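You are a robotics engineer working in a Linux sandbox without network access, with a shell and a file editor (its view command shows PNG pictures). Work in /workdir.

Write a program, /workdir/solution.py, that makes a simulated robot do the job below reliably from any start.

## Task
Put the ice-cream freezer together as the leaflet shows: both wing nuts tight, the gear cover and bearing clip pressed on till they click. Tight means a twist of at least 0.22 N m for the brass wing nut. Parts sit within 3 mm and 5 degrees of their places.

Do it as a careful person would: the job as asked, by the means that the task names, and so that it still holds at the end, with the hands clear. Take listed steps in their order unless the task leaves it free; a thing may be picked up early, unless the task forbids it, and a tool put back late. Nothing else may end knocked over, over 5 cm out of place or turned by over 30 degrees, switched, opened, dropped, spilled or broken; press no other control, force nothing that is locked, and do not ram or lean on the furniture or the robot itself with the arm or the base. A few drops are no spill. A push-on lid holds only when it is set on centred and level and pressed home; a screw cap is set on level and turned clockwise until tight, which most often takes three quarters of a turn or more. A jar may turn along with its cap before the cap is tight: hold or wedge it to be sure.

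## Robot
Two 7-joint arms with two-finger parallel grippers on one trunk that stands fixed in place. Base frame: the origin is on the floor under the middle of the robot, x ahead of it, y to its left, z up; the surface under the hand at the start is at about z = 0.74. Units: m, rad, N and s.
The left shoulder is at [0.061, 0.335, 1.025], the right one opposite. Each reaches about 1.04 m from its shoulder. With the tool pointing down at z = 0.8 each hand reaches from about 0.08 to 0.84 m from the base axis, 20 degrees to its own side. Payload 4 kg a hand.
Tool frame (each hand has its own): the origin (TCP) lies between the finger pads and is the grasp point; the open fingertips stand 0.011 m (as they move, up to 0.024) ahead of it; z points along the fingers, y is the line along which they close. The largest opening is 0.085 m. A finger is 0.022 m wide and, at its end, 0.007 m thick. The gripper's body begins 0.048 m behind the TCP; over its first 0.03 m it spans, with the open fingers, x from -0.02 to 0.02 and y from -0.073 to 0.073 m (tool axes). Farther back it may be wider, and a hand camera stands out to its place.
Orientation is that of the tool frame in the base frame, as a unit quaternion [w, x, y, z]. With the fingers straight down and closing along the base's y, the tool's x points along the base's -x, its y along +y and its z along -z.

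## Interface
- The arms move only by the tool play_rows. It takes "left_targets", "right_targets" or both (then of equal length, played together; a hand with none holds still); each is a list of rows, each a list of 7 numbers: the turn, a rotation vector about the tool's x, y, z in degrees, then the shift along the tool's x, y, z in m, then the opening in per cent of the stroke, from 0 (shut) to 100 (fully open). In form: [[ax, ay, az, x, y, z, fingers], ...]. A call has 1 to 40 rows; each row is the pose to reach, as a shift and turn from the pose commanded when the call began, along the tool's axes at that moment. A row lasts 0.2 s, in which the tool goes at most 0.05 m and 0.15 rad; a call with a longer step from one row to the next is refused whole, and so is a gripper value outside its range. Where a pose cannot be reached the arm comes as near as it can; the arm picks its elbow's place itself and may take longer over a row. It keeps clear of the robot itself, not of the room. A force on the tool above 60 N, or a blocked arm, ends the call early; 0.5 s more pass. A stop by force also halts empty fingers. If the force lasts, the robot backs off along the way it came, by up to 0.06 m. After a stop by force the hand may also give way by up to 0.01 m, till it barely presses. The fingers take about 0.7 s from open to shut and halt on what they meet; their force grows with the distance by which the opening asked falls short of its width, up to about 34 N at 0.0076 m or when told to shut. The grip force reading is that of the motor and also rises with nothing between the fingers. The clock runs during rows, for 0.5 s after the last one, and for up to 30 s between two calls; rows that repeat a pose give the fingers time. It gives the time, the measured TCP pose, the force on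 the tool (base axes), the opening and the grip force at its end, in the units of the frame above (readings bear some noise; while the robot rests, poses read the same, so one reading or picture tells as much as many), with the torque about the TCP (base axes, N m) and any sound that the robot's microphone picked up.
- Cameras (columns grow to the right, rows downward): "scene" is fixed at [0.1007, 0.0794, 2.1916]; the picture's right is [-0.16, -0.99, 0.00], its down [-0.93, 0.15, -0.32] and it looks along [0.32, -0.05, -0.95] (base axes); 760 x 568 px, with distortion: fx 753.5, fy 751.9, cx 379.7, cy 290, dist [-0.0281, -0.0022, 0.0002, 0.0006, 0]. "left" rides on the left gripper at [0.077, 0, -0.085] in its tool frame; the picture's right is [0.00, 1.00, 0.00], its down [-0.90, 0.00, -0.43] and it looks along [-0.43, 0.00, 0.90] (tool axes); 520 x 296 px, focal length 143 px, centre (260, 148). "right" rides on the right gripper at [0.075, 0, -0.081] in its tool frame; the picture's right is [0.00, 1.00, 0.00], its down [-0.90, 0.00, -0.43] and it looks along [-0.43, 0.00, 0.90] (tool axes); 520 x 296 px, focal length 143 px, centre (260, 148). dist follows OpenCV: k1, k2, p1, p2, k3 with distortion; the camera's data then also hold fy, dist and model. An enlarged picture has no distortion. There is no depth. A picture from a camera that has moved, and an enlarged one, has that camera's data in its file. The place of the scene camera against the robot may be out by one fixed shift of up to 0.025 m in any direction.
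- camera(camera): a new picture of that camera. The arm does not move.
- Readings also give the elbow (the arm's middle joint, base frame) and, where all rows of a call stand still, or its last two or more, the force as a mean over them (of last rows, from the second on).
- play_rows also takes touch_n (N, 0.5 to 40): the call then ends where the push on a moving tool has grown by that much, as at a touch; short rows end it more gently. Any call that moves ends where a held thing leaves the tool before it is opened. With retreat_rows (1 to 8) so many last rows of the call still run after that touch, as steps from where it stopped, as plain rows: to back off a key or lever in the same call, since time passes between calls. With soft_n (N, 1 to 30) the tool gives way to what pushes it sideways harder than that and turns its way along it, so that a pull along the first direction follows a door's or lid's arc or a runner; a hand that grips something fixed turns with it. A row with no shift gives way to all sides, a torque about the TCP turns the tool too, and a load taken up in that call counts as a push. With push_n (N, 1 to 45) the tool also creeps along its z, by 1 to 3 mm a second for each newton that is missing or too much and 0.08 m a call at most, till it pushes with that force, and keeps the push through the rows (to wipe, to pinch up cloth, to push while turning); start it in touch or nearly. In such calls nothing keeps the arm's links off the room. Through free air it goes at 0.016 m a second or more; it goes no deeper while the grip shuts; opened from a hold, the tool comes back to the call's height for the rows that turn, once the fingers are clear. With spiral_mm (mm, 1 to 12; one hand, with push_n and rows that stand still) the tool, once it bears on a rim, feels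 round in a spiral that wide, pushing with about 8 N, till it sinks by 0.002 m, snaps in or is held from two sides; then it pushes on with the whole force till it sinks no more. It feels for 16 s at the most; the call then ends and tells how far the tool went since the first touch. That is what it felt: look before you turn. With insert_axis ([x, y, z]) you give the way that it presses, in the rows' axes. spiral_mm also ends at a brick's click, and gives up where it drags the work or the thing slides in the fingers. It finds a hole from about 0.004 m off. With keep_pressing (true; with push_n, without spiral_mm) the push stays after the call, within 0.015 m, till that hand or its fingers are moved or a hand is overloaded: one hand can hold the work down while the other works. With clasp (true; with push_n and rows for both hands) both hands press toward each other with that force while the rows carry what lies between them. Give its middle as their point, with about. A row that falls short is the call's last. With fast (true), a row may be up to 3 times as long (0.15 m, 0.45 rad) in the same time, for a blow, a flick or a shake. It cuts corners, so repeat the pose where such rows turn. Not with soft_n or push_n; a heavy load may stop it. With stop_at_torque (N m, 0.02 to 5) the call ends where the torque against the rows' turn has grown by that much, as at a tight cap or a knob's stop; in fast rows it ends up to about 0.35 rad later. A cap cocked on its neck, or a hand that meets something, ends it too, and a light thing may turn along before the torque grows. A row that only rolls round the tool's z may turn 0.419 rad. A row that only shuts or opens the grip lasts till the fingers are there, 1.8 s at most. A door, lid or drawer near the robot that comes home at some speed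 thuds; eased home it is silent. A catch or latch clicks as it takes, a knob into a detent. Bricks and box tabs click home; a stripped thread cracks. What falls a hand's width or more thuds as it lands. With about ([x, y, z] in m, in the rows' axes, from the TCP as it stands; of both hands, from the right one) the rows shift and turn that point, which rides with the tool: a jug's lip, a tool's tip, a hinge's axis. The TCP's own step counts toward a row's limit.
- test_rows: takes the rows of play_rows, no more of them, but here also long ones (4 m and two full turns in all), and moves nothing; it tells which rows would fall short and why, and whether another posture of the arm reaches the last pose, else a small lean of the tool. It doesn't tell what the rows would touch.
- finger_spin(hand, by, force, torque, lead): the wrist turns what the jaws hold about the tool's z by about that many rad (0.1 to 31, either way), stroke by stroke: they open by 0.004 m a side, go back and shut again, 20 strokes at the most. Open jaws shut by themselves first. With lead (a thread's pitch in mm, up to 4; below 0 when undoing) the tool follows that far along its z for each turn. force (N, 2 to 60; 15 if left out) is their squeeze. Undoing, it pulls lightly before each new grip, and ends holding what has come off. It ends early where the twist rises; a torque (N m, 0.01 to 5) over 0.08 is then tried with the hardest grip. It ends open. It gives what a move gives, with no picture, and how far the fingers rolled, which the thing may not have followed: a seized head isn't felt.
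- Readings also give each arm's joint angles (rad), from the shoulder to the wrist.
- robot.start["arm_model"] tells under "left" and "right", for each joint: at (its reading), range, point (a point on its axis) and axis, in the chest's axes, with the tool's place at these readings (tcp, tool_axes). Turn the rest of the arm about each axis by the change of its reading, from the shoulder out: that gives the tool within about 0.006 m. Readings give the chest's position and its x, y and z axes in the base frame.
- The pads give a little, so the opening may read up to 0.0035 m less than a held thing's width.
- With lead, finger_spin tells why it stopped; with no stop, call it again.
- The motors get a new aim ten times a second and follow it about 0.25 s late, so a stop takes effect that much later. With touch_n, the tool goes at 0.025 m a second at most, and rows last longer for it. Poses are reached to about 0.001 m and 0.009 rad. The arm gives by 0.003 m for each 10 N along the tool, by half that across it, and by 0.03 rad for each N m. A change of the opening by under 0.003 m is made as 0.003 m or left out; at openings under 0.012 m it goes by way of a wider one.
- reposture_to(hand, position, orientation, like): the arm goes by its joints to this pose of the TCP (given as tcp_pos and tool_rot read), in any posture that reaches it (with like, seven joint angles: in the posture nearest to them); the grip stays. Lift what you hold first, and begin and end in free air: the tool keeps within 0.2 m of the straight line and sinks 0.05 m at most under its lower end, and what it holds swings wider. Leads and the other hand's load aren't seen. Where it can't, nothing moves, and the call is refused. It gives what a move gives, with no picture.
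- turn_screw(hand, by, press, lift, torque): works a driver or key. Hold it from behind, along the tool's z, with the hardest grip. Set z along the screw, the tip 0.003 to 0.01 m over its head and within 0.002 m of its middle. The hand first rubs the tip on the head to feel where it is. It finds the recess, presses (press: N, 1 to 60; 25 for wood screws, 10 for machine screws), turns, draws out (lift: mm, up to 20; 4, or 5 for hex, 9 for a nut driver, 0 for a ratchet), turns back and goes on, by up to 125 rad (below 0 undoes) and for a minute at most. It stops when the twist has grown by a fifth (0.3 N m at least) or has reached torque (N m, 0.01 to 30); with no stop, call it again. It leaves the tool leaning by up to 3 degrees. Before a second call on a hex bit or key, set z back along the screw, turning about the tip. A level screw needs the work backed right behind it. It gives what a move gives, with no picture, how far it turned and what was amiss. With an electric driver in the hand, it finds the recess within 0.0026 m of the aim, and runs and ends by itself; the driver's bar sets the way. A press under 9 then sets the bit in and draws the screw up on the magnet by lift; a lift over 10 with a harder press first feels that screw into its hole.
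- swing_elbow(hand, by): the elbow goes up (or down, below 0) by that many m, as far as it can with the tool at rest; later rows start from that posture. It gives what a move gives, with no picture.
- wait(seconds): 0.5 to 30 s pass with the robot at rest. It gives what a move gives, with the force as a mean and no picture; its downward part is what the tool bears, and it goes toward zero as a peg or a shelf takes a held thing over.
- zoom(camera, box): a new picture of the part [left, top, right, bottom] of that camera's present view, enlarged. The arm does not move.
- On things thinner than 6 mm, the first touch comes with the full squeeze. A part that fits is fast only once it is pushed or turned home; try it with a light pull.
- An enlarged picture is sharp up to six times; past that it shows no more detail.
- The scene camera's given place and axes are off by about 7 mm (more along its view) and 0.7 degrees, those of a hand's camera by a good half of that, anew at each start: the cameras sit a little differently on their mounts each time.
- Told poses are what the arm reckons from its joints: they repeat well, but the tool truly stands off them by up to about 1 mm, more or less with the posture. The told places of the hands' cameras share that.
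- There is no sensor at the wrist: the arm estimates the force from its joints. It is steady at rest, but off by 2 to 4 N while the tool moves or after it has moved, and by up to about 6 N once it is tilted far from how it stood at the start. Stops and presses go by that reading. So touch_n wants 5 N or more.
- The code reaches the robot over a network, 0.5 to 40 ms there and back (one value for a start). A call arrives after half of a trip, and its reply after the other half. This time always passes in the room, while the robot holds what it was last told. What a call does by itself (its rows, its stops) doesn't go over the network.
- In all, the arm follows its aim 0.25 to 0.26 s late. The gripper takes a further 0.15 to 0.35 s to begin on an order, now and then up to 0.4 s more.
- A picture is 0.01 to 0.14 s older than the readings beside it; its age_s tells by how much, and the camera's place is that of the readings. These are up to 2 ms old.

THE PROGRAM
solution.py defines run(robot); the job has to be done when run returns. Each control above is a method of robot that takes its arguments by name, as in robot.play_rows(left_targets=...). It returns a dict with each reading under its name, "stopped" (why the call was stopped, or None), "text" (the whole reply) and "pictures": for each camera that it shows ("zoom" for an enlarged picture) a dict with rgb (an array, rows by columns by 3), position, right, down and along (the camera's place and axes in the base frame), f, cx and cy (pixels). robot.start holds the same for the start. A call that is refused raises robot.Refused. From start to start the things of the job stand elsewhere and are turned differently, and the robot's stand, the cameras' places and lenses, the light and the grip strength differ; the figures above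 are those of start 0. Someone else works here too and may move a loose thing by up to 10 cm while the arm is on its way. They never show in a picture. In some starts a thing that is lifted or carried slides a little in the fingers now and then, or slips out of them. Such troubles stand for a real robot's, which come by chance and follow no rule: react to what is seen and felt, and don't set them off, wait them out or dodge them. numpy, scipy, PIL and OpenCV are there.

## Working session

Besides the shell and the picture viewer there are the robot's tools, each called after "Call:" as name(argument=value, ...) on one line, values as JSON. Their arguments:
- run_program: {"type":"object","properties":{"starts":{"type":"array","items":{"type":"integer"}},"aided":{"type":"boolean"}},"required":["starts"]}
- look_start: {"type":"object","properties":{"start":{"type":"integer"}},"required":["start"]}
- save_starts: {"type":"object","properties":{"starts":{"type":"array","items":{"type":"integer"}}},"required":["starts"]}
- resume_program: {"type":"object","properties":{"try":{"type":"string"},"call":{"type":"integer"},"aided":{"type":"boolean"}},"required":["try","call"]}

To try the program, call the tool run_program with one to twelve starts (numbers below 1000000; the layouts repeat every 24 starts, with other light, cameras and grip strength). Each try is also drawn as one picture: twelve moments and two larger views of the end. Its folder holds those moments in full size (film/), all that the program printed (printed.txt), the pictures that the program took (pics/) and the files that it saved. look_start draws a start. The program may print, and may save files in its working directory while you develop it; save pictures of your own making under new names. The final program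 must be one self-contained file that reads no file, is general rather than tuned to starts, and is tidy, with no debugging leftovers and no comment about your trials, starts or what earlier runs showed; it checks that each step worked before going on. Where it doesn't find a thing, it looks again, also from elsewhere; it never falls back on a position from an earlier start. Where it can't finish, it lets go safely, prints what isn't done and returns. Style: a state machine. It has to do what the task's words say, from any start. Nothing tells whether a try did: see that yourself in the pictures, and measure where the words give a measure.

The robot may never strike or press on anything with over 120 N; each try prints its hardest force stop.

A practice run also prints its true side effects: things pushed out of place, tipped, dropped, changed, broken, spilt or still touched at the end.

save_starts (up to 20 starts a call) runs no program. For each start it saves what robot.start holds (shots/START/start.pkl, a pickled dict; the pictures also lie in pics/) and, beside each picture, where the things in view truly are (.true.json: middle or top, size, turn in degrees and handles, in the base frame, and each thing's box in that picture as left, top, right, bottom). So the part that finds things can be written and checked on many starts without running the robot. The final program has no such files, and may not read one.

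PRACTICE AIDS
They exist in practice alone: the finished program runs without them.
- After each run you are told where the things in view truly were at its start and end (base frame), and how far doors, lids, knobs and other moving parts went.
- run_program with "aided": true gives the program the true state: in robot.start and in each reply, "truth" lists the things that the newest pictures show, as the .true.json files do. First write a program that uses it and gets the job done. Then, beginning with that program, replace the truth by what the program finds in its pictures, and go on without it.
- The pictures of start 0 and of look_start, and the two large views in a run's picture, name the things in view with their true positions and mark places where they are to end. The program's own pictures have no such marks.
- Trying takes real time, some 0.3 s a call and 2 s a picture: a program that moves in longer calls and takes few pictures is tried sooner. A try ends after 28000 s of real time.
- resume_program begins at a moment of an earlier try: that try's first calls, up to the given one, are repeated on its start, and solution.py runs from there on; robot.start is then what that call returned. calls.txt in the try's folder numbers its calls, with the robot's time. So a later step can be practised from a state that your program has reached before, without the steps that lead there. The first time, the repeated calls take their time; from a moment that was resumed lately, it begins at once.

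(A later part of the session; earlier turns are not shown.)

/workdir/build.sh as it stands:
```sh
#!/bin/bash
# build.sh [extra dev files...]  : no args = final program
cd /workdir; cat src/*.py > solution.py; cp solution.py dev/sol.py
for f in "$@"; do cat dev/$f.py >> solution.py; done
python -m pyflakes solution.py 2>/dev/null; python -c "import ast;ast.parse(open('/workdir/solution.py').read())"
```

```bash
cd /workdir; cat dev/layouts.py dev/surv.py dev/lg.py dev/sv.py dev/plantest.py; cat dev/mkresume.py dev/resume.py
```

```text
import json,numpy as np
def layout(s):
    d={}
    for c in ['scene','left','right']:
        for t in json.load(open(f'/workdir/shots/{s%24}/pics/000_{c}.true.json'))['things']:
            d[(t['name'],tuple(t['centre']))]=t
    return list(d.values())
"""survey data with calibrated mounts and true things"""
import sys,pickle,os; sys.path.insert(0,'/workdir/dev')
from sv import *
from layouts import layout
import sol
NAMES = {'wooden freezer tub': TUB, 'cream cylinder': CAN, 'dasher': DASHER, 'white scraper': SCRAPER, 'cylinder lid': LID, 'blue gear frame': FRAME,
         'black spacer': SPACER, 'brass crown gear': GEAR, 'freezer crank': CRANK, 'brass wing nut': NUT, 'blue gear cover': COVER, 'black bearing clip': CLIP}
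def true_pose(t):
    k = NAMES[t['name']]; c = np.array(t['centre']) * 1000; z = t['foot_top_z'][0] * 1000; yaw = t['yaw']
    if k is FRAME: return pose(*c[:2], z, yaw=yaw) @ pose(y=-37)
    if k is SCRAPER: return pose(*c, yaw=yaw, pitch=t['tilt']) @ pose(-6.2, z=46)
    if k is CRANK: return pose(*c[:2], 740, yaw=yaw - 68.6) @ pose(-29.4, 26.7) @ k.rest
    return pose(*c[:2], z, yaw=yaw)
def true_things(s):
    T=[Thing(NAMES[t['name']],true_pose(t)) for t in layout(s) if t['name'] in NAMES]
    a,b=[t for t in T if t.kind is SCRAPER]
    return T+[Thing(STAND,pose(*(a.pose[:2,3]+b.pose[:2,3])/2,TABLE,yaw=yaw_of(a.pose)))]
STARTS=[24,26,31,32,33,38,39,40,41,44,46,47]
def views_of(s):
    D=load(f'009_start{s}'); f=f'/workdir/runs/009_start{s}/mounts.pkl'
    if not os.path.exists(f):
        M={}
        for d in (D['views'][0],D['views'][9]):
            best=None; v=mkview(d)
            for o in product((-6,0,6),repeat=3):
                v.arm.mount=rigid(d['told_mount'],CAMERA+o); sh=fit_mount(v.arm,[v],(2.5,1.5,1,.6,.4,.25))
                if best is None or sh>best[0]: best=(sh,v.arm.mount)
            M[d['side']]=best[1]; print(s,d['side'],round(best[0],2),(best[1][:3,3]-CAMERA).round(1))
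        pickle.dump(M,open(f,'wb'))
    M=pickle.load(open(f,'rb'))
    return [mkview(d,M) for i,d in enumerate(D['views']) if i not in (0,9)]
"""lg.py RUN first_call last_call [filter regex] [width] : compact log; repeated touches are left out"""
import sys,re,glob
r,a,b=sys.argv[1],int(sys.argv[2]),int(sys.argv[3]); pat=sys.argv[4] if len(sys.argv)>4 else '.'
last=None
for l in open(glob.glob(f'/workdir/runs/{r}/log.txt')[0]):
    m=re.match(r'\[\s*(\d+)\s+([\d.]+)\]\s*(.*)',l)
    if not m: continue
    if not a<=int(m[1])<=b or not re.search(pat,m[3]): continue
    t=m[3]
    t=re.sub(r''',? ?\{?['"]stopped in row.*''','',t)
    t=re.sub(r'stopped in row (\d+) \(\w+ hand\): ','',t).replace('the force on the tool changed by as much as was asked','TOUCH')
    t=re.sub(r'; the commanded pose[^{]*','',t); t=re.sub(r"\{'touch_n': [\d.]+\} ",'t ',t); t=re.sub(r",? ?'insert_axis': \[.*?\]",'',t)
    t=re.sub(r'(?<![\d.])-?0\.0(?!\d)','0',t).replace("'",'').replace(' 0 0)',')').replace('the left tool went since the first touch','went').replace('the right tool went since the first touch','went')
    t=re.sub(r' e\((\S+ \S+ [^ )]+)[^)]*\)',r' e(\1)',t)
    z=re.search(r't \(\S+ \S+ (\S+)',t); z=float(z[1].rstrip(')')) if z and 'TOUCH' in t else None
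    if z is not None and last is not None and abs(z-last)<0.5: continue
    last=z
    print(m[1],t[:int(sys.argv[5]) if len(sys.argv)>5 else 220])
"""sv.py RUN [view ids] cols scale | RUN f[fit ids] : show views, or fits with model overlay"""
import sys,pickle,numpy as np,cv2
sys.path.insert(0,'/workdir/dev')
from sol import *
from mont import mont
KINDS={k.name:k for k in globals().values() if isinstance(k,Kind)}
def load(r): return pickle.load(open(f'/workdir/runs/{r}/dev.pkl','rb'))
class A:
    def __init__(s,m,w): s.mount=m; s.width=w
def mkview(d,mounts=None):
    return View(d,A((mounts or {}).get(d['side'],d['mount']),d['width']),d['tool'])
def mkthing(name,T,rest=None,done=False):
    t=Thing(KINDS[name],T); t.rest=t.rest if rest is None else rest; t.done=done; return t
def bright(im): return (255*(im/255.)**0.7).astype(np.uint8)
def overlay(v,things,others=(),im=None,col=(255,0,255)):
    im=bright(v.rgb) if im is None else im
    for t in things:
        P,T=t.shape.edges(apply(inv(t.pose),v.camera[:3,3])); W=apply(t.pose,P); ok=v.shows(W,[o for o in others if o is not t])
        for p in v.project(W[ok]): cv2.circle(im,tuple(np.round(p*16).astype(int)),9,col,-1,cv2.LINE_AA,4)
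    return im
if __name__=='__main__':
    ims=[];tags=[];a=sys.argv[1:]; cols=3; sc=1.0
    while a:
        if a[0][0]=='-': cols,sc=int(a[0][1:].split('x')[0]),float(a[0].split('x')[1]); a=a[1:]; continue
        D=load(a[0]); q=a[1]; a=a[2:]
        if q[0]=='f':
            for i in eval(q[1:]):
                F=D['fits'][i]
                for k in F['views']:
                    ims.append(overlay(mkview(D['views'][k],F['mounts']),[mkthing(F['kind'],F['after'],F['rest'])],[mkthing(*o) for o in F['others']])); tags.append(f'f{i} v{k}')
        else:
            for k in eval(q): ims.append(bright(D['views'][k]['rgb'])); tags.append(f"v{k} {D['views'][k]['state']}")
    mont(ims,cols,'/workdir/pics/m.png',sc,tags)
import sys,os,pickle,time; os.chdir('/tmp'); sys.path.insert(0,'/workdir/dev')
from surv import *
class R: Refused=Exception
for s in eval(sys.argv[1]):
    R.start=pickle.load(open(f'/workdir/shots/{s}/start.pkl','rb')); job=Job(R); job.things=true_things(s); stand=job.find(STAND)
    for t,at in zip(job.loose(SCRAPER),ON_STAND): t.anchor=stand; t.local=at
    tub=job.find(TUB); tub.done=True; tub.pose=pose(*tub.pose[:3,3],yaw=wrap(yaw_of(tub.pose)+45,180)-45)
    o=f'{s}:'; t0=time.time()
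    while job.todo:
        try: job.choose()
        except Trouble as e:
            o+=f' **{job.part.kind.name}**'
            if job.part.kind is TUB: break
            p=job.loose(job.step.kind)[0]; p.pose=job.base.pose@job.todo[0][1][0]; p.done=True; job.todo.pop(0); continue
        p=job.part; lean=Rotation.from_matrix((job.plan.hold@DOWN)[:3,:3]).as_euler('ZYX',degrees=True)[1]
        o+=f" {'>'*(job.place is None)}{p.kind.name.split()[-1][:3]}{job.plan.arm.side[0].upper()}{lean:.0f}"
        if p.kind is TUB: o+=str(np.round([*(job.plan.place-p.pose)[:2,3],wrap(yaw_of(job.plan.place)-yaw_of(p.pose))]))
        p.anchor=None; p.pose=job.plan.place
        if p.kind is CAN and job.place is not None: p.pose=pose(*p.pose[:3,3],yaw=yaw_of(tub.pose))
        if job.place is not None:
            if p.kind is NUT: p.pose=p.pose@pose(z=-7.7)
            p.pose=p.pose@job.step.rests[0]; p.done=True; job.todo.pop(0)
    print(o.replace('-0','0'),f'{time.time()-t0:.0f}s',flush=True)
"""mkresume.py RUN CALL -> dev/resume.py : restores the job's state as it was at that call (must be at a `choose`)"""
import sys,pickle,numpy as np
r,c=sys.argv[1],int(sys.argv[2]); D=pickle.load(open(f'/workdir/runs/{r}/dev.pkl','rb'))
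told={v['side']:v['told_mount'].tolist() for v in D['views']}; told={**{k:v['told_mount'].tolist() for v in pickle.load(open(f'/workdir/runs/{sys.argv[3]}/dev.pkl','rb'))['views'] for k in [v['side']]},**told} if len(sys.argv)>3 else told
if 'snaps' in D:
    S=[s for s in D['snaps'] if s['call']<=c][-1]; things=S['things']; mounts=S['mounts']; assert S['call']==c,[s['call'] for s in D['snaps']]
    told=D['told']; print('todo',len(S['todo']))
else:
    F=[f for f in D['fits'] if D['views'][f['views'][-1]]['call']<=c][-1]; mounts=F['mounts']
    things=[(*t,None) for t in F['others']+[(F['kind'],F['after'],F['rest'],True)]]
open('/workdir/dev/resume.py','w').write(f'''
R_TOLD={told}; R_MOUNTS={ {k:v.tolist() for k,v in mounts.items()} }
R_THINGS={[(t[0],t[1].tolist(),t[2].tolist(),bool(t[3]),t[4]) for t in things]}
KINDS={{k.name:k for k in list(globals().values()) if isinstance(k,Kind)}}
_init=Arm.__init__
def init(s,robot,side):
    robot.start.setdefault('pictures',{{}})[side]=dict(right=(1,0,0),down=(0,1,0),along=(0,0,1))
    if side+'_tool_rot' not in robot.start: robot.start.update({{k:v for k,v in robot.wait(seconds=0.5).items() if k!='pictures'}})
    _init(s,robot,side); s.told_mount=np.array(R_TOLD[side]); s.mount=np.array(R_MOUNTS[side]); s.opening=min(s.width,85)
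Arm.__init__=init
def wake(s):
    for n,T,rest,done,a in R_THINGS:
        t=Thing(KINDS[n],np.array(T)); t.rest=np.array(rest); t.done=done; s.things.append(t)
    for t,(n,T,rest,done,a) in zip(s.things,R_THINGS):
        if a is not None: t.ride_on(s.things[a])
        elif done and t.kind is not TUB: t.ride_on(s.find(next(x.base for x in STEPS if x.kind is t.kind)))
    s.todo=[(STEPS[a],STEPS[a].places[b]) for a,b in {S['todo']}]; s.calibrated=True; s.finger_views=dict.fromkeys(s.arms)
    return s.choose
Job.wake=wake
''')

R_TOLD={'left': [[-0.0003264772462857751, -0.902245864066992, -0.43122186190708645], [0.9999999054258092, -0.00017065791850921774, -0.00040003030806773365], [0.0002873342655868305, -0.43122195172542127, 0.9022458344537468]], 'right': [[-0.0008634573126547189, -0.902836753986479, -0.42998261603537896], [0.9999993716170122, -0.0010869934911359634, 0.0002742457501097736], [-0.0007149874477557643, -0.4299821090421195, 0.9028371252317005]]}; R_MOUNTS={'left': [[0.0025315391637145837, -0.9036012237896917, -0.42836715522462143, 74.12256956275905], [0.999982504072419, 0.004577667912354303, -0.003746532468802131, 2.6089891346511878], [0.005346293904955665, -0.4283501760502226, 0.903597002993716, -85.72363280864468], [0.0, 0.0, 0.0, 1.0]], 'right': [[0.0034716151902727606, -0.9029080015177406, -0.4298198328174392, 80.22591985413109], [0.9999939517322851, 0.003225124258376964, 0.0013019494483746548, 0.46987082719135065], [0.00021068179504197008, -0.42982175301950304, 0.9029137368787915, -93.0590216225463], [0.0, 0.0, 0.0, 1.0]]}
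R_THINGS=[('tub', [[-0.016876412164004262, 0.9998575832149647, 0.0, 575.6098759971113], [-0.9998575832149645, -0.016876412164004265, 0.0, 70.0645132482174], [0.0, 0.0, 0.9999999999999996, 740.0], [0.0, 0.0, 0.0, 1.0]], [[1.0, 0.0, 0.0, 0.0], [0.0, 1.0, 0.0, 0.0], [0.0, 0.0, 1.0, 0.0], [0.0, 0.0, 0.0, 1.0]], True, None), ('cream cylinder', [[-0.4853133899464598, -0.8743402733139303, 0.0, 575.7046285614504], [0.8743402733139269, -0.4853133899464573, 0.0, 69.41383997787497], [0.0, 0.0, 0.9999999999999998, 752.8707860218112], [0.0, 0.0, 0.0, 1.0]], [[1.0, 0.0, 0.0, 0.0], [0.0, 1.0, 0.0, 0.0], [0.0, 0.0, 1.0, 0.0], [0.0, 0.0, 0.0, 1.0]], True, None), ('dasher', [[0.4789571001958967, 0.8778383086719016, 0.0, 577.6050029093434], [-0.8778383086718985, 0.47895710019589416, 0.0, 68.29955577621834], [0.0, 0.0, 0.9999999999999997, 756.4941424717217], [0.0, 0.0, 0.0, 1.0]], [[1.0, 0.0, 0.0, 0.0], [0.0, 1.0, 0.0, 0.0], [0.0, 0.0, 1.0, 0.0], [0.0, 0.0, 0.0, 1.0]], True, None), ('scraper', [[0.5057436378809116, 0.8626838196830795, 0.0, 586.3279509456818], [-0.862683819683076, 0.5057436378809096, 0.0, 51.639482416107874], [0.0, 0.0, 0.9999999999999996, 860.9673956595557], [0.0, 0.0, 0.0, 1.0]], [[1.0, 0.0, 0.0, 0.0], [0.0, 1.0, 0.0, 0.0], [0.0, 0.0, 1.0, 0.0], [0.0, 0.0, 0.0, 1.0]], True, None), ('scraper', [[-0.47247274168043896, -0.8813452832851484, 0.0, 567.6604390737016], [0.8813452832851455, -0.4724727416804361, 0.0, 87.172694410477], [0.0, 0.0, 0.9999999999999999, 866.631206015591], [0.0, 0.0, 0.0, 1.0]], [[1.0, 0.0, 0.0, 0.0], [0.0, 1.0, 0.0, 0.0], [0.0, 0.0, 1.0, 0.0], [0.0, 0.0, 0.0, 1.0]], True, None), ('lid', [[0.9738177915137965, 0.22732995607969303, 0.0, 576.7124588241174], [-0.22732995607969406, 0.9738177915137928, 0.0, 68.88155193488687], [0.0, 0.0, 0.9999999999999994, 873.093926681997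], [0.0, 0.0, 0.0, 1.0]], [[1.0, 0.0, 0.0, 0.0], [0.0, 1.0, 0.0, 0.0], [0.0, 0.0, 1.0, 0.0], [0.0, 0.0, 0.0, 1.0]], True, None), ('spacer', [[0.1908793970680057, -0.9816134961251072, 0.0, 574.6062452348211], [0.9816134961251047, 0.1908793970680052, 0.0, -29.566355945614248], [0.0, 0.0, 0.9999999999999996, 865.822257176012], [0.0, 0.0, 0.0, 1.0]], [[1.0, 0.0, 0.0, 0.0], [0.0, 1.0, 0.0, 0.0], [0.0, 0.0, 1.0, 0.0], [0.0, 0.0, 0.0, 1.0]], True, None), ('spacer', [[-0.6950726518288654, -0.7189395027953254, 0.0, 578.650771888682], [0.7189395027953239, -0.6950726518288631, 0.0, 169.00502575204834], [0.0, 0.0, 0.9999999999999992, 865.9901023452726], [0.0, 0.0, 0.0, 1.0]], [[1.0, 0.0, 0.0, 0.0], [0.0, 1.0, 0.0, 0.0], [0.0, 0.0, 1.0, 0.0], [0.0, 0.0, 0.0, 1.0]], True, None), ('crown gear', [[-0.25881904510252074, 0.9659258262890683, 0.0, 553.0], [-0.9659258262890683, -0.25881904510252074, -0.0, -96.0], [-0.0, 0.0, 1.0, 740.0], [0.0, 0.0, 0.0, 1.0]], [[1.0, 0.0, 0.0, 0.0], [0.0, 1.0, 0.0, 0.0], [0.0, 0.0, 1.0, 0.0], [0.0, 0.0, 0.0, 1.0]], False, None), ('crank', [[0.09752345489321787, -0.9904766978680345, -0.09718583603655932, 427.5584911675661], [0.9946211343399068, 0.09357336264378037, 0.04441649387258009, -183.65422213589653], [-0.03489949670250097, -0.10099473641715224, 0.9942746543817468, 749.8], [0.0, 0.0, 0.0, 1.0]], [[0.999390827019096, -0.003526813910303194, 0.03472083601715213, 0.0], [0.0, 0.9948807088287884, 0.10105629718294636, 0.0], [-0.034899496702500976, -0.10099473641715227, 0.994274654381747, 9.8], [0.0, 0.0, 0.0, 1.0]], False, None), ('wing nut', [[-0.05233595624294374, -0.9986295347545739, 0.0, 845.0], [0.9986295347545739, -0.05233595624294374, 0.0, -312.0], [0.0, 0.0, 1.0, 740.0], [0.0, 0.0, 0.0, 1.0]], [[1.0, 0.0, 0.0, 0.0], [0.0, 1.0, 0.0, 0.0], [0.0, 0.0, 1.0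, 0.0], [0.0, 0.0, 0.0, 1.0]], False, None), ('gear cover', [[-0.9998476951563913, -0.017452406437283435, 0.0, 811.0], [0.017452406437283435, -0.9998476951563913, 0.0, -34.0], [0.0, 0.0, 1.0, 740.0], [0.0, 0.0, 0.0, 1.0]], [[1.0, 0.0, 0.0, 0.0], [0.0, 1.0, 0.0, 0.0], [0.0, 0.0, 1.0, 0.0], [0.0, 0.0, 0.0, 1.0]], False, None), ('bearing clip', [[-0.9743700647852351, 0.2249510543438652, 0.0, 553.0], [-0.2249510543438652, -0.9743700647852351, -0.0, -211.0], [-0.0, 0.0, 1.0, 740.0], [0.0, 0.0, 0.0, 1.0]], [[1.0, 0.0, 0.0, 0.0], [0.0, 1.0, 0.0, 0.0], [0.0, 0.0, 1.0, 0.0], [0.0, 0.0, 0.0, 1.0]], False, None), ('drying stand', [[0.27563735581699916, 0.9612616959383188, 0.0, 695.0], [-0.9612616959383188, 0.27563735581699916, -0.0, 312.0], [-0.0, 0.0, 1.0, 740.0], [0.0, 0.0, 0.0, 1.0]], [[1.0, 0.0, 0.0, 0.0], [0.0, 1.0, 0.0, 0.0], [0.0, 0.0, 1.0, 0.0], [0.0, 0.0, 0.0, 1.0]], False, None), ('gear frame', [[-0.005849569801447544, 0.9999828911202117, 0.0, 577.2629733357847], [-0.99998289112021, -0.005849569801447603, 0.0, 69.92066216490348], [0.0, 0.0, 0.9999999999999992, 893.9254664311047], [0.0, 0.0, 0.0, 1.0]], [[1.0, 0.0, 0.0, 0.0], [0.0, 1.0, 0.0, 0.0], [0.0, 0.0, 1.0, 0.0], [0.0, 0.0, 0.0, 1.0]], True, None), ('wing nut', [[-0.9568705783922519, -0.29051453699819774, 0.0, 569.8321753919813], [0.2905145369981975, -0.9568705783922511, 0.0, -30.641273869655024], [0.0, 0.0, 1.0000000000000002, 900.3805952920375], [0.0, 0.0, 0.0, 1.0]], [[1.0, 0.0, 0.0, 0.0], [0.0, 1.0, 0.0, 0.0], [0.0, 0.0, 1.0, 0.0], [0.0, 0.0, 0.0, 1.0]], True, None)]
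KINDS={k.name:k for k in list(globals().values()) if isinstance(k,Kind)}
_init=Arm.__init__
def init(s,robot,side):
    robot.start.setdefault('pictures',{})[side]=dict(right=(1,0,0),down=(0,1,0),along=(0,0,1))
    if side+'_tool_rot' not in robot.start: robot.start.update({k:v for k,v in robot.wait(seconds=0.5).items() if k!='pictures'})
    _init(s,robot,side); s.told_mount=np.array(R_TOLD[side]); s.mount=np.array(R_MOUNTS[side]); s.opening=min(s.width,85)
Arm.__init__=init
def wake(s):
    for n,T,rest,done,a in R_THINGS:
        t=Thing(KINDS[n],np.array(T)); t.rest=np.array(rest); t.done=done; s.things.append(t)
    for t,(n,T,rest,done,a) in zip(s.things,R_THINGS):
        if a is not None: t.ride_on(s.things[a])
        elif done and t.kind is not TUB: t.ride_on(s.find(next(x.base for x in STEPS if x.kind is t.kind)))
    s.todo=s.todo[sum(t.done for t in s.things)-1:]
    return s.choose
Job.wake=wake
```

```bash
cd /workdir; ./build.sh hook
```

```text
(no output)
```

Call:
run_program(starts=[48,49,51,52,57,64], aided=true)

```text
start 48: the program ran to its end; ended at 328 s after 123 calls; force stops 0; side effects: none; picture: runs/012_start48/film.png
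truly, at the start (base frame, m): wooden freezer tub middle [0.67, 0.03, 0.827], turned 1.0 degrees; cream cylinder middle [0.762, 0.218, 0.802], turned 106.0 degrees; dasher middle [0.544, 0.213, 0.82], turned -73.0 degrees; white scraper middle [0.656, 0.346, 0.804], turned -103.0 degrees; white scraper middle [0.672, 0.412, 0.804], turned 77.0 degrees; cylinder lid middle [0.492, 0.398, 0.749], turned -170.0 degrees; blue gear frame middle [0.661, -0.281, 0.76], turned -92.0 degrees; black spacer middle [0.513, -0.013, 0.753], turned 69.0 degrees; black spacer middle [0.797, 0.32, 0.753], turned -106.0 degrees; brass crown gear middle [0.445, 0.057, 0.751], turned -50.0 degrees; freezer crank middle [0.5, -0.183, 0.751], turned 131.0 degrees; brass wing nut middle [0.709, -0.488, 0.751], turned -36.0 degrees; brass wing nut middle [0.474, -0.428, 0.751], turned 68.0 degrees; blue gear cover middle [0.66, -0.134, 0.754], turned -77.0 degrees; black bearing clip middle [0.538, -0.358, 0.75], turned 62.0 degrees; drying stand middle [0.664, 0.379, 0.792], turned -103.0 degrees
truly, at the end (base frame, m): wooden freezer tub middle [0.67, 0.03, 0.827], turned 1.0 degrees; cream cylinder middle [0.762, 0.218, 0.802], turned 106.0 degrees; dasher middle [0.544, 0.213, 0.82], turned -73.0 degrees; white scraper middle [0.656, 0.346, 0.804], turned -103.0 degrees; white scraper middle [0.672, 0.412, 0.804], turned 77.0 degrees; cylinder lid middle [0.492, 0.398, 0.749], turned -170.0 degrees; blue gear frame middle [0.661, -0.281, 0.76], turned -92.0 degrees; black spacer middle [0.513, -0.013, 0.753], turned 69.0 degrees; black spacer middle [0.797, 0.32, 0.753], turned -106.0 degrees; brass crown gear middle [0.445, 0.057, 0.751], turned -50.0 degrees; freezer crank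 middle [0.5, -0.183, 0.751], turned 131.0 degrees; brass wing nut middle [0.709, -0.488, 0.751], turned -36.0 degrees; brass wing nut middle [0.474, -0.428, 0.751], turned 68.0 degrees; blue gear cover middle [0.66, -0.134, 0.754], turned -77.0 degrees; black bearing clip middle [0.538, -0.358, 0.75], turned 62.0 degrees; leaflet middle [0.955, -0.025, 0.873], turned -90.0 degrees
Not done: cream cylinder, dasher, scraper, scraper, lid, spacer, spacer, gear frame, wing nut, wing nut, crown gear, crank, gear cover, bearing clip
left 14 t 327.7

start 49: the program ran to its end; ended at 359 s after 148 calls; force stops 0; side effects: none; picture: runs/012_start49/film.png
truly, at the start (base frame, m): wooden freezer tub middle [0.6, 0.03, 0.827], turned -90.0 degrees; cream cylinder middle [0.759, 0.172, 0.802], turned 95.0 degrees; dasher middle [0.559, 0.231, 0.82], turned 154.0 degrees; white scraper middle [0.731, 0.33, 0.804], turned -74.0 degrees; white scraper middle [0.712, 0.395, 0.804], turned 106.0 degrees; cylinder lid middle [0.541, 0.371, 0.749], turned -2.0 degrees; blue gear frame middle [0.627, -0.232, 0.76], turned 85.0 degrees; black spacer middle [0.437, 0.346, 0.753], turned -58.0 degrees; black spacer middle [0.47, 0.288, 0.753], turned 168.0 degrees; brass crown gear middle [0.44, 0.009, 0.751], turned 60.0 degrees; freezer crank middle [0.455, -0.225, 0.751], turned 161.0 degrees; brass wing nut middle [0.47, -0.08, 0.751], turned -54.0 degrees; brass wing nut middle [0.766, -0.381, 0.751], turned -103.0 degrees; blue gear cover middle [0.761, -0.003, 0.754], turned -51.0 degrees; black bearing clip middle [0.846, -0.146, 0.75], turned -115.0 degrees; drying stand middle [0.721, 0.363, 0.792], turned -74.0 degrees
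truly, at the end (base frame, m): wooden freezer tub middle [0.6, 0.03, 0.827], turned -90.0 degrees; cream cylinder middle [0.759, 0.172, 0.802], turned 95.0 degrees; dasher middle [0.559, 0.231, 0.82], turned 154.0 degrees; white scraper middle [0.731, 0.33, 0.804], turned -74.0 degrees; white scraper middle [0.712, 0.395, 0.804], turned 106.0 degrees; cylinder lid middle [0.541, 0.371, 0.749], turned -2.0 degrees; blue gear frame middle [0.627, -0.232, 0.76], turned 85.0 degrees; black spacer middle [0.437, 0.346, 0.753], turned -58.0 degrees; black spacer middle [0.47, 0.288, 0.753], turned 168.0 degrees; brass crown gear middle [0.44, 0.009, 0.751], turned 60.0 degrees; freezer crank middle [0.455, -0.225, 0.751], turned 161.0 degrees; brass wing nut middle [0.47, -0.08, 0.751], turned -54.0 degrees; brass wing nut middle [0.766, -0.381, 0.751], turned -103.0 degrees; blue gear cover middle [0.761, -0.003, 0.754], turned -51.0 degrees; black bearing clip middle [0.846, -0.146, 0.75], turned -115.0 degrees; leaflet middle [0.98, 0.023, 0.873], turned -89.0 degrees
Not done: cream cylinder, dasher, scraper, scraper, lid, spacer, spacer, gear frame, wing nut, wing nut, crown gear, crank, gear cover, bearing clip
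left 14 t 359.1

start 51: the program ran to its end; ended at 324 s after 123 calls; force stops 0; side effects: none; picture: runs/012_start51/film.png
truly, at the start (base frame, m): wooden freezer tub middle [0.623, 0.1, 0.827], turned -95.0 degrees; cream cylinder middle [0.717, 0.301, 0.802], turned 108.0 degrees; dasher middle [0.567, 0.321, 0.82], turned 33.0 degrees; white scraper middle [0.731, 0.408, 0.804], turned -77.0 degrees; white scraper middle [0.715, 0.474, 0.804], turned 103.0 degrees; cylinder lid middle [0.506, 0.477, 0.749], turned -98.0 degrees; blue gear frame middle [0.691, -0.162, 0.76], turned -98.0 degrees; black spacer middle [0.452, 0.195, 0.753], turned 12.0 degrees; black spacer middle [0.445, 0.284, 0.753], turned -130.0 degrees; brass crown gear middle [0.468, 0.068, 0.751], turned -22.0 degrees; freezer crank middle [0.502, -0.195, 0.751], turned 143.0 degrees; brass wing nut middle [0.832, -0.128, 0.751], turned 155.0 degrees; brass wing nut middle [0.64, -0.442, 0.751], turned 23.0 degrees; blue gear cover middle [0.799, 0.163, 0.754], turned 161.0 degrees; black bearing clip middle [0.81, 0.0, 0.75], turned 111.0 degrees
truly, at the end (base frame, m): wooden freezer tub middle [0.623, 0.1, 0.827], turned -95.0 degrees; cream cylinder middle [0.717, 0.301, 0.802], turned 108.0 degrees; dasher middle [0.567, 0.321, 0.82], turned 33.0 degrees; white scraper middle [0.715, 0.474, 0.804], turned 103.0 degrees; cylinder lid middle [0.506, 0.477, 0.749], turned -98.0 degrees; blue gear frame middle [0.691, -0.162, 0.76], turned -98.0 degrees; black spacer middle [0.452, 0.195, 0.753], turned 12.0 degrees; black spacer middle [0.445, 0.284, 0.753], turned -130.0 degrees; brass crown gear middle [0.468, 0.068, 0.751], turned -22.0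 degrees; freezer crank middle [0.502, -0.195, 0.751], turned 143.0 degrees; brass wing nut middle [0.832, -0.128, 0.751], turned 155.0 degrees; brass wing nut middle [0.64, -0.442, 0.751], turned 23.0 degrees; blue gear cover middle [0.799, 0.163, 0.754], turned 161.0 degrees; black bearing clip middle [0.81, 0.0, 0.75], turned 111.0 degrees; leaflet middle [0.98, 0.059, 0.873], turned -88.0 degrees; drying stand middle [0.723, 0.441, 0.792], turned -77.0 degrees
Not done: cream cylinder, dasher, scraper, scraper, lid, spacer, spacer, gear frame, wing nut, wing nut, crown gear, crank, gear cover, bearing clip
left 14 t 323.5

start 52: the program ran to its end; ended at 326 s after 123 calls; force stops 0; side effects: none; picture: runs/012_start52/film.png
truly, at the start (base frame, m): wooden freezer tub middle [0.596, 0.062, 0.827], turned -91.0 degrees; cream cylinder middle [0.78, 0.024, 0.802], turned 46.0 degrees; dasher middle [0.496, 0.267, 0.82], turned 61.0 degrees; white scraper middle [0.66, 0.4, 0.804], turned -111.0 degrees; white scraper middle [0.684, 0.463, 0.804], turned 69.0 degrees; cylinder lid middle [0.508, 0.467, 0.749], turned 114.0 degrees; blue gear frame middle [0.69, -0.203, 0.76], turned -86.0 degrees; black spacer middle [0.586, 0.239, 0.753], turned -91.0 degrees; black spacer middle [0.792, 0.228, 0.753], turned -180.0 degrees; brass crown gear middle [0.501, -0.355, 0.751], turned 155.0 degrees; freezer crank middle [0.53, -0.166, 0.751], turned 179.0 degrees; brass wing nut middle [0.699, -0.39, 0.751], turned -20.0 degrees; brass wing nut middle [0.504, -0.437, 0.751], turned 117.0 degrees; blue gear cover middle [0.718, -0.119, 0.754], turned -103.0 degrees; black bearing clip middle [0.81, -0.197, 0.75], turned -177.0 degrees
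truly, at the end (base frame, m): wooden freezer tub middle [0.596, 0.062, 0.827], turned -91.0 degrees; cream cylinder middle [0.78, 0.024, 0.802], turned 46.0 degrees; dasher middle [0.496, 0.267, 0.82], turned 61.0 degrees; white scraper middle [0.66, 0.4, 0.804], turned -111.0 degrees; white scraper middle [0.684, 0.463, 0.804], turned 69.0 degrees; cylinder lid middle [0.508, 0.467, 0.749], turned 114.0 degrees; blue gear frame middle [0.69, -0.203, 0.76], turned -86.0 degrees; black spacer middle [0.586, 0.239, 0.753], turned -91.0 degrees; black spacer middle [0.792, 0.228, 0.753], turned -180.0 degrees; brass crown gear middle [0.501, -0.355, 0.751], turned 155.0 degrees; freezer crank middle [0.53, -0.166, 0.751], turned 179.0 degrees; brass wing nut middle [0.699, -0.39, 0.751], turned -20.0 degrees; brass wing nut middle [0.504, -0.437, 0.751], turned 117.0 degrees; blue gear cover middle [0.718, -0.119, 0.754], turned -103.0 degrees; black bearing clip middle [0.81, -0.197, 0.75], turned -177.0 degrees; leaflet middle [0.994, 0.151, 0.873], turned -91.0 degrees
Not done: cream cylinder, dasher, scraper, scraper, lid, spacer, spacer, gear frame, wing nut, wing nut, crown gear, crank, gear cover, bearing clip
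left 14 t 325.6

start 57: the program ran to its end; ended at 269 s after 143 calls; force stops 0; side effects: none; picture: runs/012_start57/film.png
truly, at the start (base frame, m): wooden freezer tub middle [0.629, -0.069, 0.827], turned -97.0 degrees; cream cylinder middle [0.859, 0.298, 0.802], turned -61.0 degrees; dasher middle [0.623, 0.126, 0.82], turned 158.0 degrees; white scraper middle [0.708, 0.275, 0.804], turned -72.0 degrees; white scraper middle [0.687, 0.339, 0.804], turned 108.0 degrees; cylinder lid middle [0.567, 0.273, 0.749], turned 61.0 degrees; blue gear frame middle [0.699, -0.364, 0.76], turned -90.0 degrees; black spacer middle [0.494, -0.078, 0.753], turned 85.0 degrees; black spacer middle [0.732, 0.151, 0.753], turned 23.0 degrees; brass crown gear middle [0.446, -0.198, 0.751], turned 64.0 degrees; freezer crank middle [0.553, -0.331, 0.751], turned 169.0 degrees; brass wing nut middle [0.674, -0.551, 0.751], turned 152.0 degrees; brass wing nut middle [0.797, -0.557, 0.751], turned 77.0 degrees; blue gear cover middle [0.808, -0.011, 0.754], turned -175.0 degrees; black bearing clip middle [0.55, -0.495, 0.75], turned 33.0 degrees
truly, at the end (base frame, m): wooden freezer tub middle [0.629, -0.069, 0.827], turned -97.0 degrees; cream cylinder middle [0.859, 0.298, 0.802], turned -61.0 degrees; dasher middle [0.623, 0.126, 0.82], turned 158.0 degrees; white scraper middle [0.708, 0.275, 0.804], turned -72.0 degrees; white scraper middle [0.687, 0.339, 0.804], turned 108.0 degrees; cylinder lid middle [0.567, 0.273, 0.749], turned 61.0 degrees; blue gear frame middle [0.699, -0.364, 0.76], turned -90.0 degrees; black spacer middle [0.494, -0.078, 0.753], turned 85.0 degrees; black spacer middle [0.732, 0.151, 0.753], turned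 23.0 degrees; brass crown gear middle [0.446, -0.198, 0.751], turned 64.0 degrees; freezer crank middle [0.553, -0.331, 0.751], turned 169.0 degrees; brass wing nut middle [0.674, -0.551, 0.751], turned 152.0 degrees; brass wing nut middle [0.797, -0.557, 0.751], turned 77.0 degrees; blue gear cover middle [0.808, -0.011, 0.754], turned -175.0 degrees; black bearing clip middle [0.55, -0.495, 0.75], turned 33.0 degrees
Not done: cream cylinder, dasher, scraper, scraper, lid, spacer, spacer, gear frame, wing nut, wing nut, crown gear, crank, gear cover, bearing clip
left 14 t 268.9

start 64: the program ran to its end; ended at 323 s after 123 calls; force stops 0; side effects: none; picture: runs/012_start64/film.png
truly, at the start (base frame, m): wooden freezer tub middle [0.559, -0.006, 0.827], turned 177.0 degrees; cream cylinder middle [0.807, 0.271, 0.802], turned -26.0 degrees; dasher middle [0.634, 0.149, 0.82], turned 177.0 degrees; white scraper middle [0.645, 0.23, 0.804], turned -85.0 degrees; white scraper middle [0.639, 0.297, 0.804], turned 95.0 degrees; cylinder lid middle [0.522, 0.293, 0.749], turned -157.0 degrees; blue gear frame middle [0.858, -0.42, 0.76], turned -61.0 degrees; black spacer middle [0.748, -0.101, 0.753], turned 32.0 degrees; black spacer middle [0.62, 0.375, 0.753], turned 50.0 degrees; brass crown gear middle [0.561, -0.167, 0.751], turned -84.0 degrees; freezer crank middle [0.53, -0.338, 0.751], turned 169.0 degrees; brass wing nut middle [0.443, -0.151, 0.751], turned -30.0 degrees; brass wing nut middle [0.611, -0.464, 0.751], turned 82.0 degrees; blue gear cover middle [0.709, -0.19, 0.754], turned 148.0 degrees; black bearing clip middle [0.799, -0.212, 0.75], turned 126.0 degrees; drying stand middle [0.642, 0.263, 0.792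], turned -85.0 degrees
truly, at the end (base frame, m): wooden freezer tub middle [0.559, -0.006, 0.827], turned 177.0 degrees; cream cylinder middle [0.807, 0.271, 0.802], turned -26.0 degrees; dasher middle [0.634, 0.149, 0.82], turned 177.0 degrees; white scraper middle [0.645, 0.23, 0.804], turned -85.0 degrees; white scraper middle [0.639, 0.297, 0.804], turned 95.0 degrees; cylinder lid middle [0.522, 0.293, 0.749], turned -157.0 degrees; blue gear frame middle [0.858, -0.42, 0.76], turned -61.0 degrees; black spacer middle [0.748, -0.101, 0.753], turned 32.0 degrees; black spacer middle [0.62, 0.375, 0.753], turned 50.0 degrees; brass crown gear middle [0.561, -0.167, 0.751], turned -84.0 degrees; freezer crank middle [0.53, -0.338, 0.751], turned 169.0 degrees; brass wing nut middle [0.443, -0.151, 0.751], turned -30.0 degrees; brass wing nut middle [0.611, -0.464, 0.751], turned 82.0 degrees; blue gear cover middle [0.709, -0.19, 0.754], turned 148.0 degrees; black bearing clip middle [0.799, -0.212, 0.75], turned 126.0 degrees; drying stand middle [0.642, 0.263, 0.792], turned -85.0 degrees
Not done: cream cylinder, dasher, scraper, scraper, lid, spacer, spacer, gear frame, wing nut, wing nut, crown gear, crank, gear cover, bearing clip
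left 14 t 323.3
```

```bash
cd /workdir; for s in 48 49 51 52 57 64; do echo "-- $s"; grep '!!' runs/012_start$s/log.txt | cut -c1-150 | head -3; done; python dev/lg.py 012_start51 0 40 | head -70
```

```text
-- 48
[  1    3.8] !! Trouble: the left arm could not reach its goal
[ 43  118.4] !! Trouble: row 1 steps farther than a row can; nothing moved
[ 44  119.5] !! Trouble: the left arm could not reach its goal
-- 49
[  1    3.8] !! Trouble: the left arm could not reach its goal
[ 32   52.6] !! Trouble: the tub was not found
[ 69  152.9] !! Trouble: row 1 steps farther than a row can; nothing moved
-- 51
[  1    4.0] !! Trouble: the left arm could not reach its goal
[ 43  115.8] !! Trouble: row 1 steps farther than a row can; nothing moved
[ 44  117.0] !! Trouble: the left arm could not reach its goal
-- 52
[  1    4.3] !! Trouble: the left arm could not reach its goal
[ 43  117.6] !! Trouble: row 1 steps farther than a row can; nothing moved
[ 44  118.7] !! Trouble: the left arm could not reach its goal
-- 57
[  1    4.0] !! Trouble: the left arm could not reach its goal
[ 27   47.7] !! Trouble: the right arm could not reach its goal
[ 46   74.7] !! Trouble: the right arm could not reach its goal
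-- 64
[  1    4.2] !! Trouble: the left arm could not reach its goal
[ 43  116.2] !! Trouble: row 1 steps farther than a row can; nothing moved
[ 44  117.1] !! Trouble: the left arm could not reach its goal
0 == wake cream cylinder
1 l 38r  (410.5 287.5 1108.4 113.7 0.1 -0.3) e(10.5 -162.5 28.4) F(-2 -2 2) Tz0.18 w85.3 J118,175,1268  {left hand out of reach, approached as far as the arm can: row 16 (row 16: joint 6, 7 at its end (1 is at the shoulder
1 !! Trouble: the left arm could not reach its goal
1 == recover cream cylinder
2 l reposture_to {position: [0.4, 0.45, 1.08], orientation: [0, 1.0, 0, 0], like: [0, 0.19, -0.46, 1.4, 0.08, 1.56, 0]} (400.0 450.2 1080.2 0 0.1 0)  F(-3 -2 1) Tz0.02 w85.3 J80,18,1442  
2 == wake cream cylinder
3 r 38r  (400.1 -449.7 1079.8 0.3 0.1 0.3) e(0.1 0.3 -0.2) F(-3 -0 -2) Tz0.04 w85.3 J81,14,1441  
4 l 2r  (400.0 450.1 1080.3 0) e(0 -0.1 0.1) F(-2 -0 -1) Tz0.06 w45.2 J80,18,1442  
6 r 2r  (400.1 -449.7 1079.9 -0.2 0.1 0.3) e(0 0 0.1) F(-2 -1 -2) Tz0.02 w45.2 J81,14,1441  
7 == survey cream cylinder
8 l 3r  (424.9 447.4 1099.4 -0.1 0.1 0) e(0.3 0.1 -0.6) F(-2 -1 2) Tz0.07 w85.3 J85,17,1439  
10 l 11r  (720.7 447.7 1101.3 0.1 -20.1 -0.1) e(0.1 0.4 1.3) F(-4 0 2) Tz-0.04 w85.3 J76,10,1359  
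12 l 8r  (720.0 266.9 1099.4 0.1 -20.1 0) e(-0.6 -0.4 -0.6) F(-1 1 1) Tz-0.13 w85.3 J74,-8,1367  
14 l 7r  (720.6 87.3 1098.7 -0.2 -19.8 0.3) e(0 0 -1.3) F(-2 0 2) Tz0.14 w85.3 J85,-23,1319  
16 l 11r  (424.4 88.1 1100.6 0.1 -0.1 -0.1) e(-0.2 0.8 0.6) F(-2 -0 0) Tz0.15 w85.3 J87,-36,1427  
18 l 7r  (424.6 267.2 1099.8 0 0.2 0) e(0 -0.1 -0.2) F(0 -1 -0) Tz0.14 w85.3 J84,-10,1441  
20 l 8r  (400.6 450.0 1079.9 0 0.2 0) e(0.6 0 -0.1) F(-1 0 1) Tz0.19 w85.3 J81,21,1442  
21 r 3r  (430.9 -448.2 1100.2 0.3 0.1 -0.3) e(-0.7 0.1 0.2) F(-0 -1 -1) Tz0.12 w85.3 J85,10,1435  
23 r 11r  (726.4 -448.9 1100.6 0 -20.3 0) e(0.8 -0.6 0.6) F(-1 -2 -2) Tz0.39 w85.3 J78,2,1345  
25 r 8r  (725.7 -267.5 1099.9 0 -19.9 -0.2) e(0.1 0.8 -0.1) F(-2 -2 -2) Tz0.29 w85.3 J78,-16,1353  
27 r 7r  (725.6 -88.4 1101.0 -0.1 -19.9 0.1) e(0 -0.1 1.0) F(-1 -2 -1) Tz0.36 w85.3 J88,-28,1308  
29 r 11r  (431.7 -88.9 1100.2 -0.1 -0.2 -0.1) e(0.1 -0.6 0.2) F(0 -0 -2) Tz0.14 w85.3 J88,-43,1419  
31 r 7r  (431.2 -268.4 1099.3 0 0.1 0.3) e(-0.4 -0.1 -0.7) F(-1 -0 -0) Tz0.10 w85.3 J84,-14,1439  
32 LOCATE True
32 FIT#0 tub [6, 5] share 0.67 d(0 0 0 0) (622.4 101.4 740.0 73.1) TRUE (623 100 740) yaw -95 tilt 0
32 LOCATE True
32 FIT#1 cream cylinder [4, 3, 5] share 0.72 d(0 0 0 0) (716.4 302.1 740.0 0) TRUE (717 301 740) yaw 108 tilt 0
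32 LOCATE True
32 FIT#2 drying stand [3, 4] share 0.69 d(0 0 0 0) (722.2 442.5 740.0 103.4) 
32 FIT#3 scraper [3] share 0.78 d(-0.2 -0.4 0 0) (715.5 472.6 850.4 103.4 4.0 0) TRUE (716 471 850) yaw 103 tilt 4
32 FIT#4 scraper [3, 4] share 0.76 d(0 0 0 0 0 0.2) (729.3 412.4 850.4 -76.4 4.0 0) TRUE (730 411 850) yaw -77 tilt 4
32 LOCATE True
32 FIT#5 dasher [7, 2, 6] share 0.73 d(0 0 0 0) (566.8 322.0 740.0 33.4) TRUE (567 321 740) yaw 33 tilt 0
32 LOCATE True
32 FIT#6 gear frame [11, 10, 5] share 0.66 d(0 0 0 0) (653.6 -156.3 740.0 -97.4) TRUE (654 -157 740) yaw -98 tilt 0
32 LOCATE True
32 FIT#7 lid [2, 7] share 0.78 d(0 0 0 0 0 -2.1) (505.7 477.8 740.0 -3.0) TRUE (506 477 740) yaw -98 tilt 0
32 LOCATE True
32 FIT#8 crank [13, 12, 8] share 0.66 d(0 0 0 0) (467.9 -215.4 749.8 75.2 2.0 -5.8) TRUE (468 -216 750) yaw 143 tilt 95
32 LOCATE True
32 FIT#9 gear cover [5, 4, 11] share 0.65 d(0 0 0 0) (797.5 164.6 740.0 0) TRUE (799 163 740) yaw 161 tilt 0
32 LOCATE True
32 FIT#10 crown gear [6, 12, 7] share 0.77 d(0 0 0 0 0 -7.6) (467.5 69.3 740.0 -20.7) TRUE (468 68 740) yaw -22 tilt 0
32 LOCATE True
32 FIT#11 spacer [7, 2, 6] share 0.83 d(0 0 0 0) (444.6 284.9 740.0 0) TRUE (445 284 740) yaw -130 tilt 0
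32 LOCATE True
32 FIT#12 spacer [7, 6, 2] share 0.80 d(0 0 0 0) (451.1 196.0 740.0 0) TRUE (452 195 740) yaw 12 tilt 0
32 LOCATE True
32 FIT#13 bearing clip [5, 11, 4] share 0.76 d(0 0 0 0) (809.6 2.1 740.0 111.0) TRUE (810 0 740) yaw 111 tilt 0
32 LOCATE True
32 FIT#14 wing nut [11, 10, 5] share 0.73 d(0 0 0 0) (831.4 -126.1 740.0 155.4) TRUE (832 -128 740) yaw 155 tilt 0
32 LOCATE True
32 FIT#15 wing nut [9] share 0.65 d(0 0 0 0) (638.7 -440.3 740.0 28.7) TRUE (640 -442 740) yaw 23 tilt 0
32 == calibrate cream cylinder
33 r 18r  (622.1 101.8 1008.8 -81.5 4.3 7.5) e(-0.3 0.4 -1.2) F(0 -2 -2) Tz0.15 w85.3 J93,-121,1250  
35 r 25r  (622.1 101.4 1009.7 37.5 -9.3 -0.1) e(-0.3 0 -0.3) F(1 -2 -2) Tz0.18 w85.3 J92,-5,1252  
37 r 26r  (622.6 101.4 1010.0 157.4 4.5 -7.6) e(0.2 0 0) F(-1 -2 -2) Tz0.20 w85.3 J95,114,1240  
38 MOUNT right 0.58 (0.7 -0.7 -1.7 -0.8 0.6 0) (622.9 100.3 740.0 -105.3) TRUE (623 100 740) yaw -95 tilt 0
39 r 33r  (402.5 -451.2 1077.8 0.2 -0.1 0.1) e(2.5 -1.2 -2.2) F(-1 -2 0) Tz0.04 w85.3 J80,20,1442  
40 l 30r  (622.9 99.8 1011.7 -142.7 0.1 0.1) e(0 -0.5 1.7) F(-1 -0 3) Tz0.08 w85.3 J90,113,1319  
```

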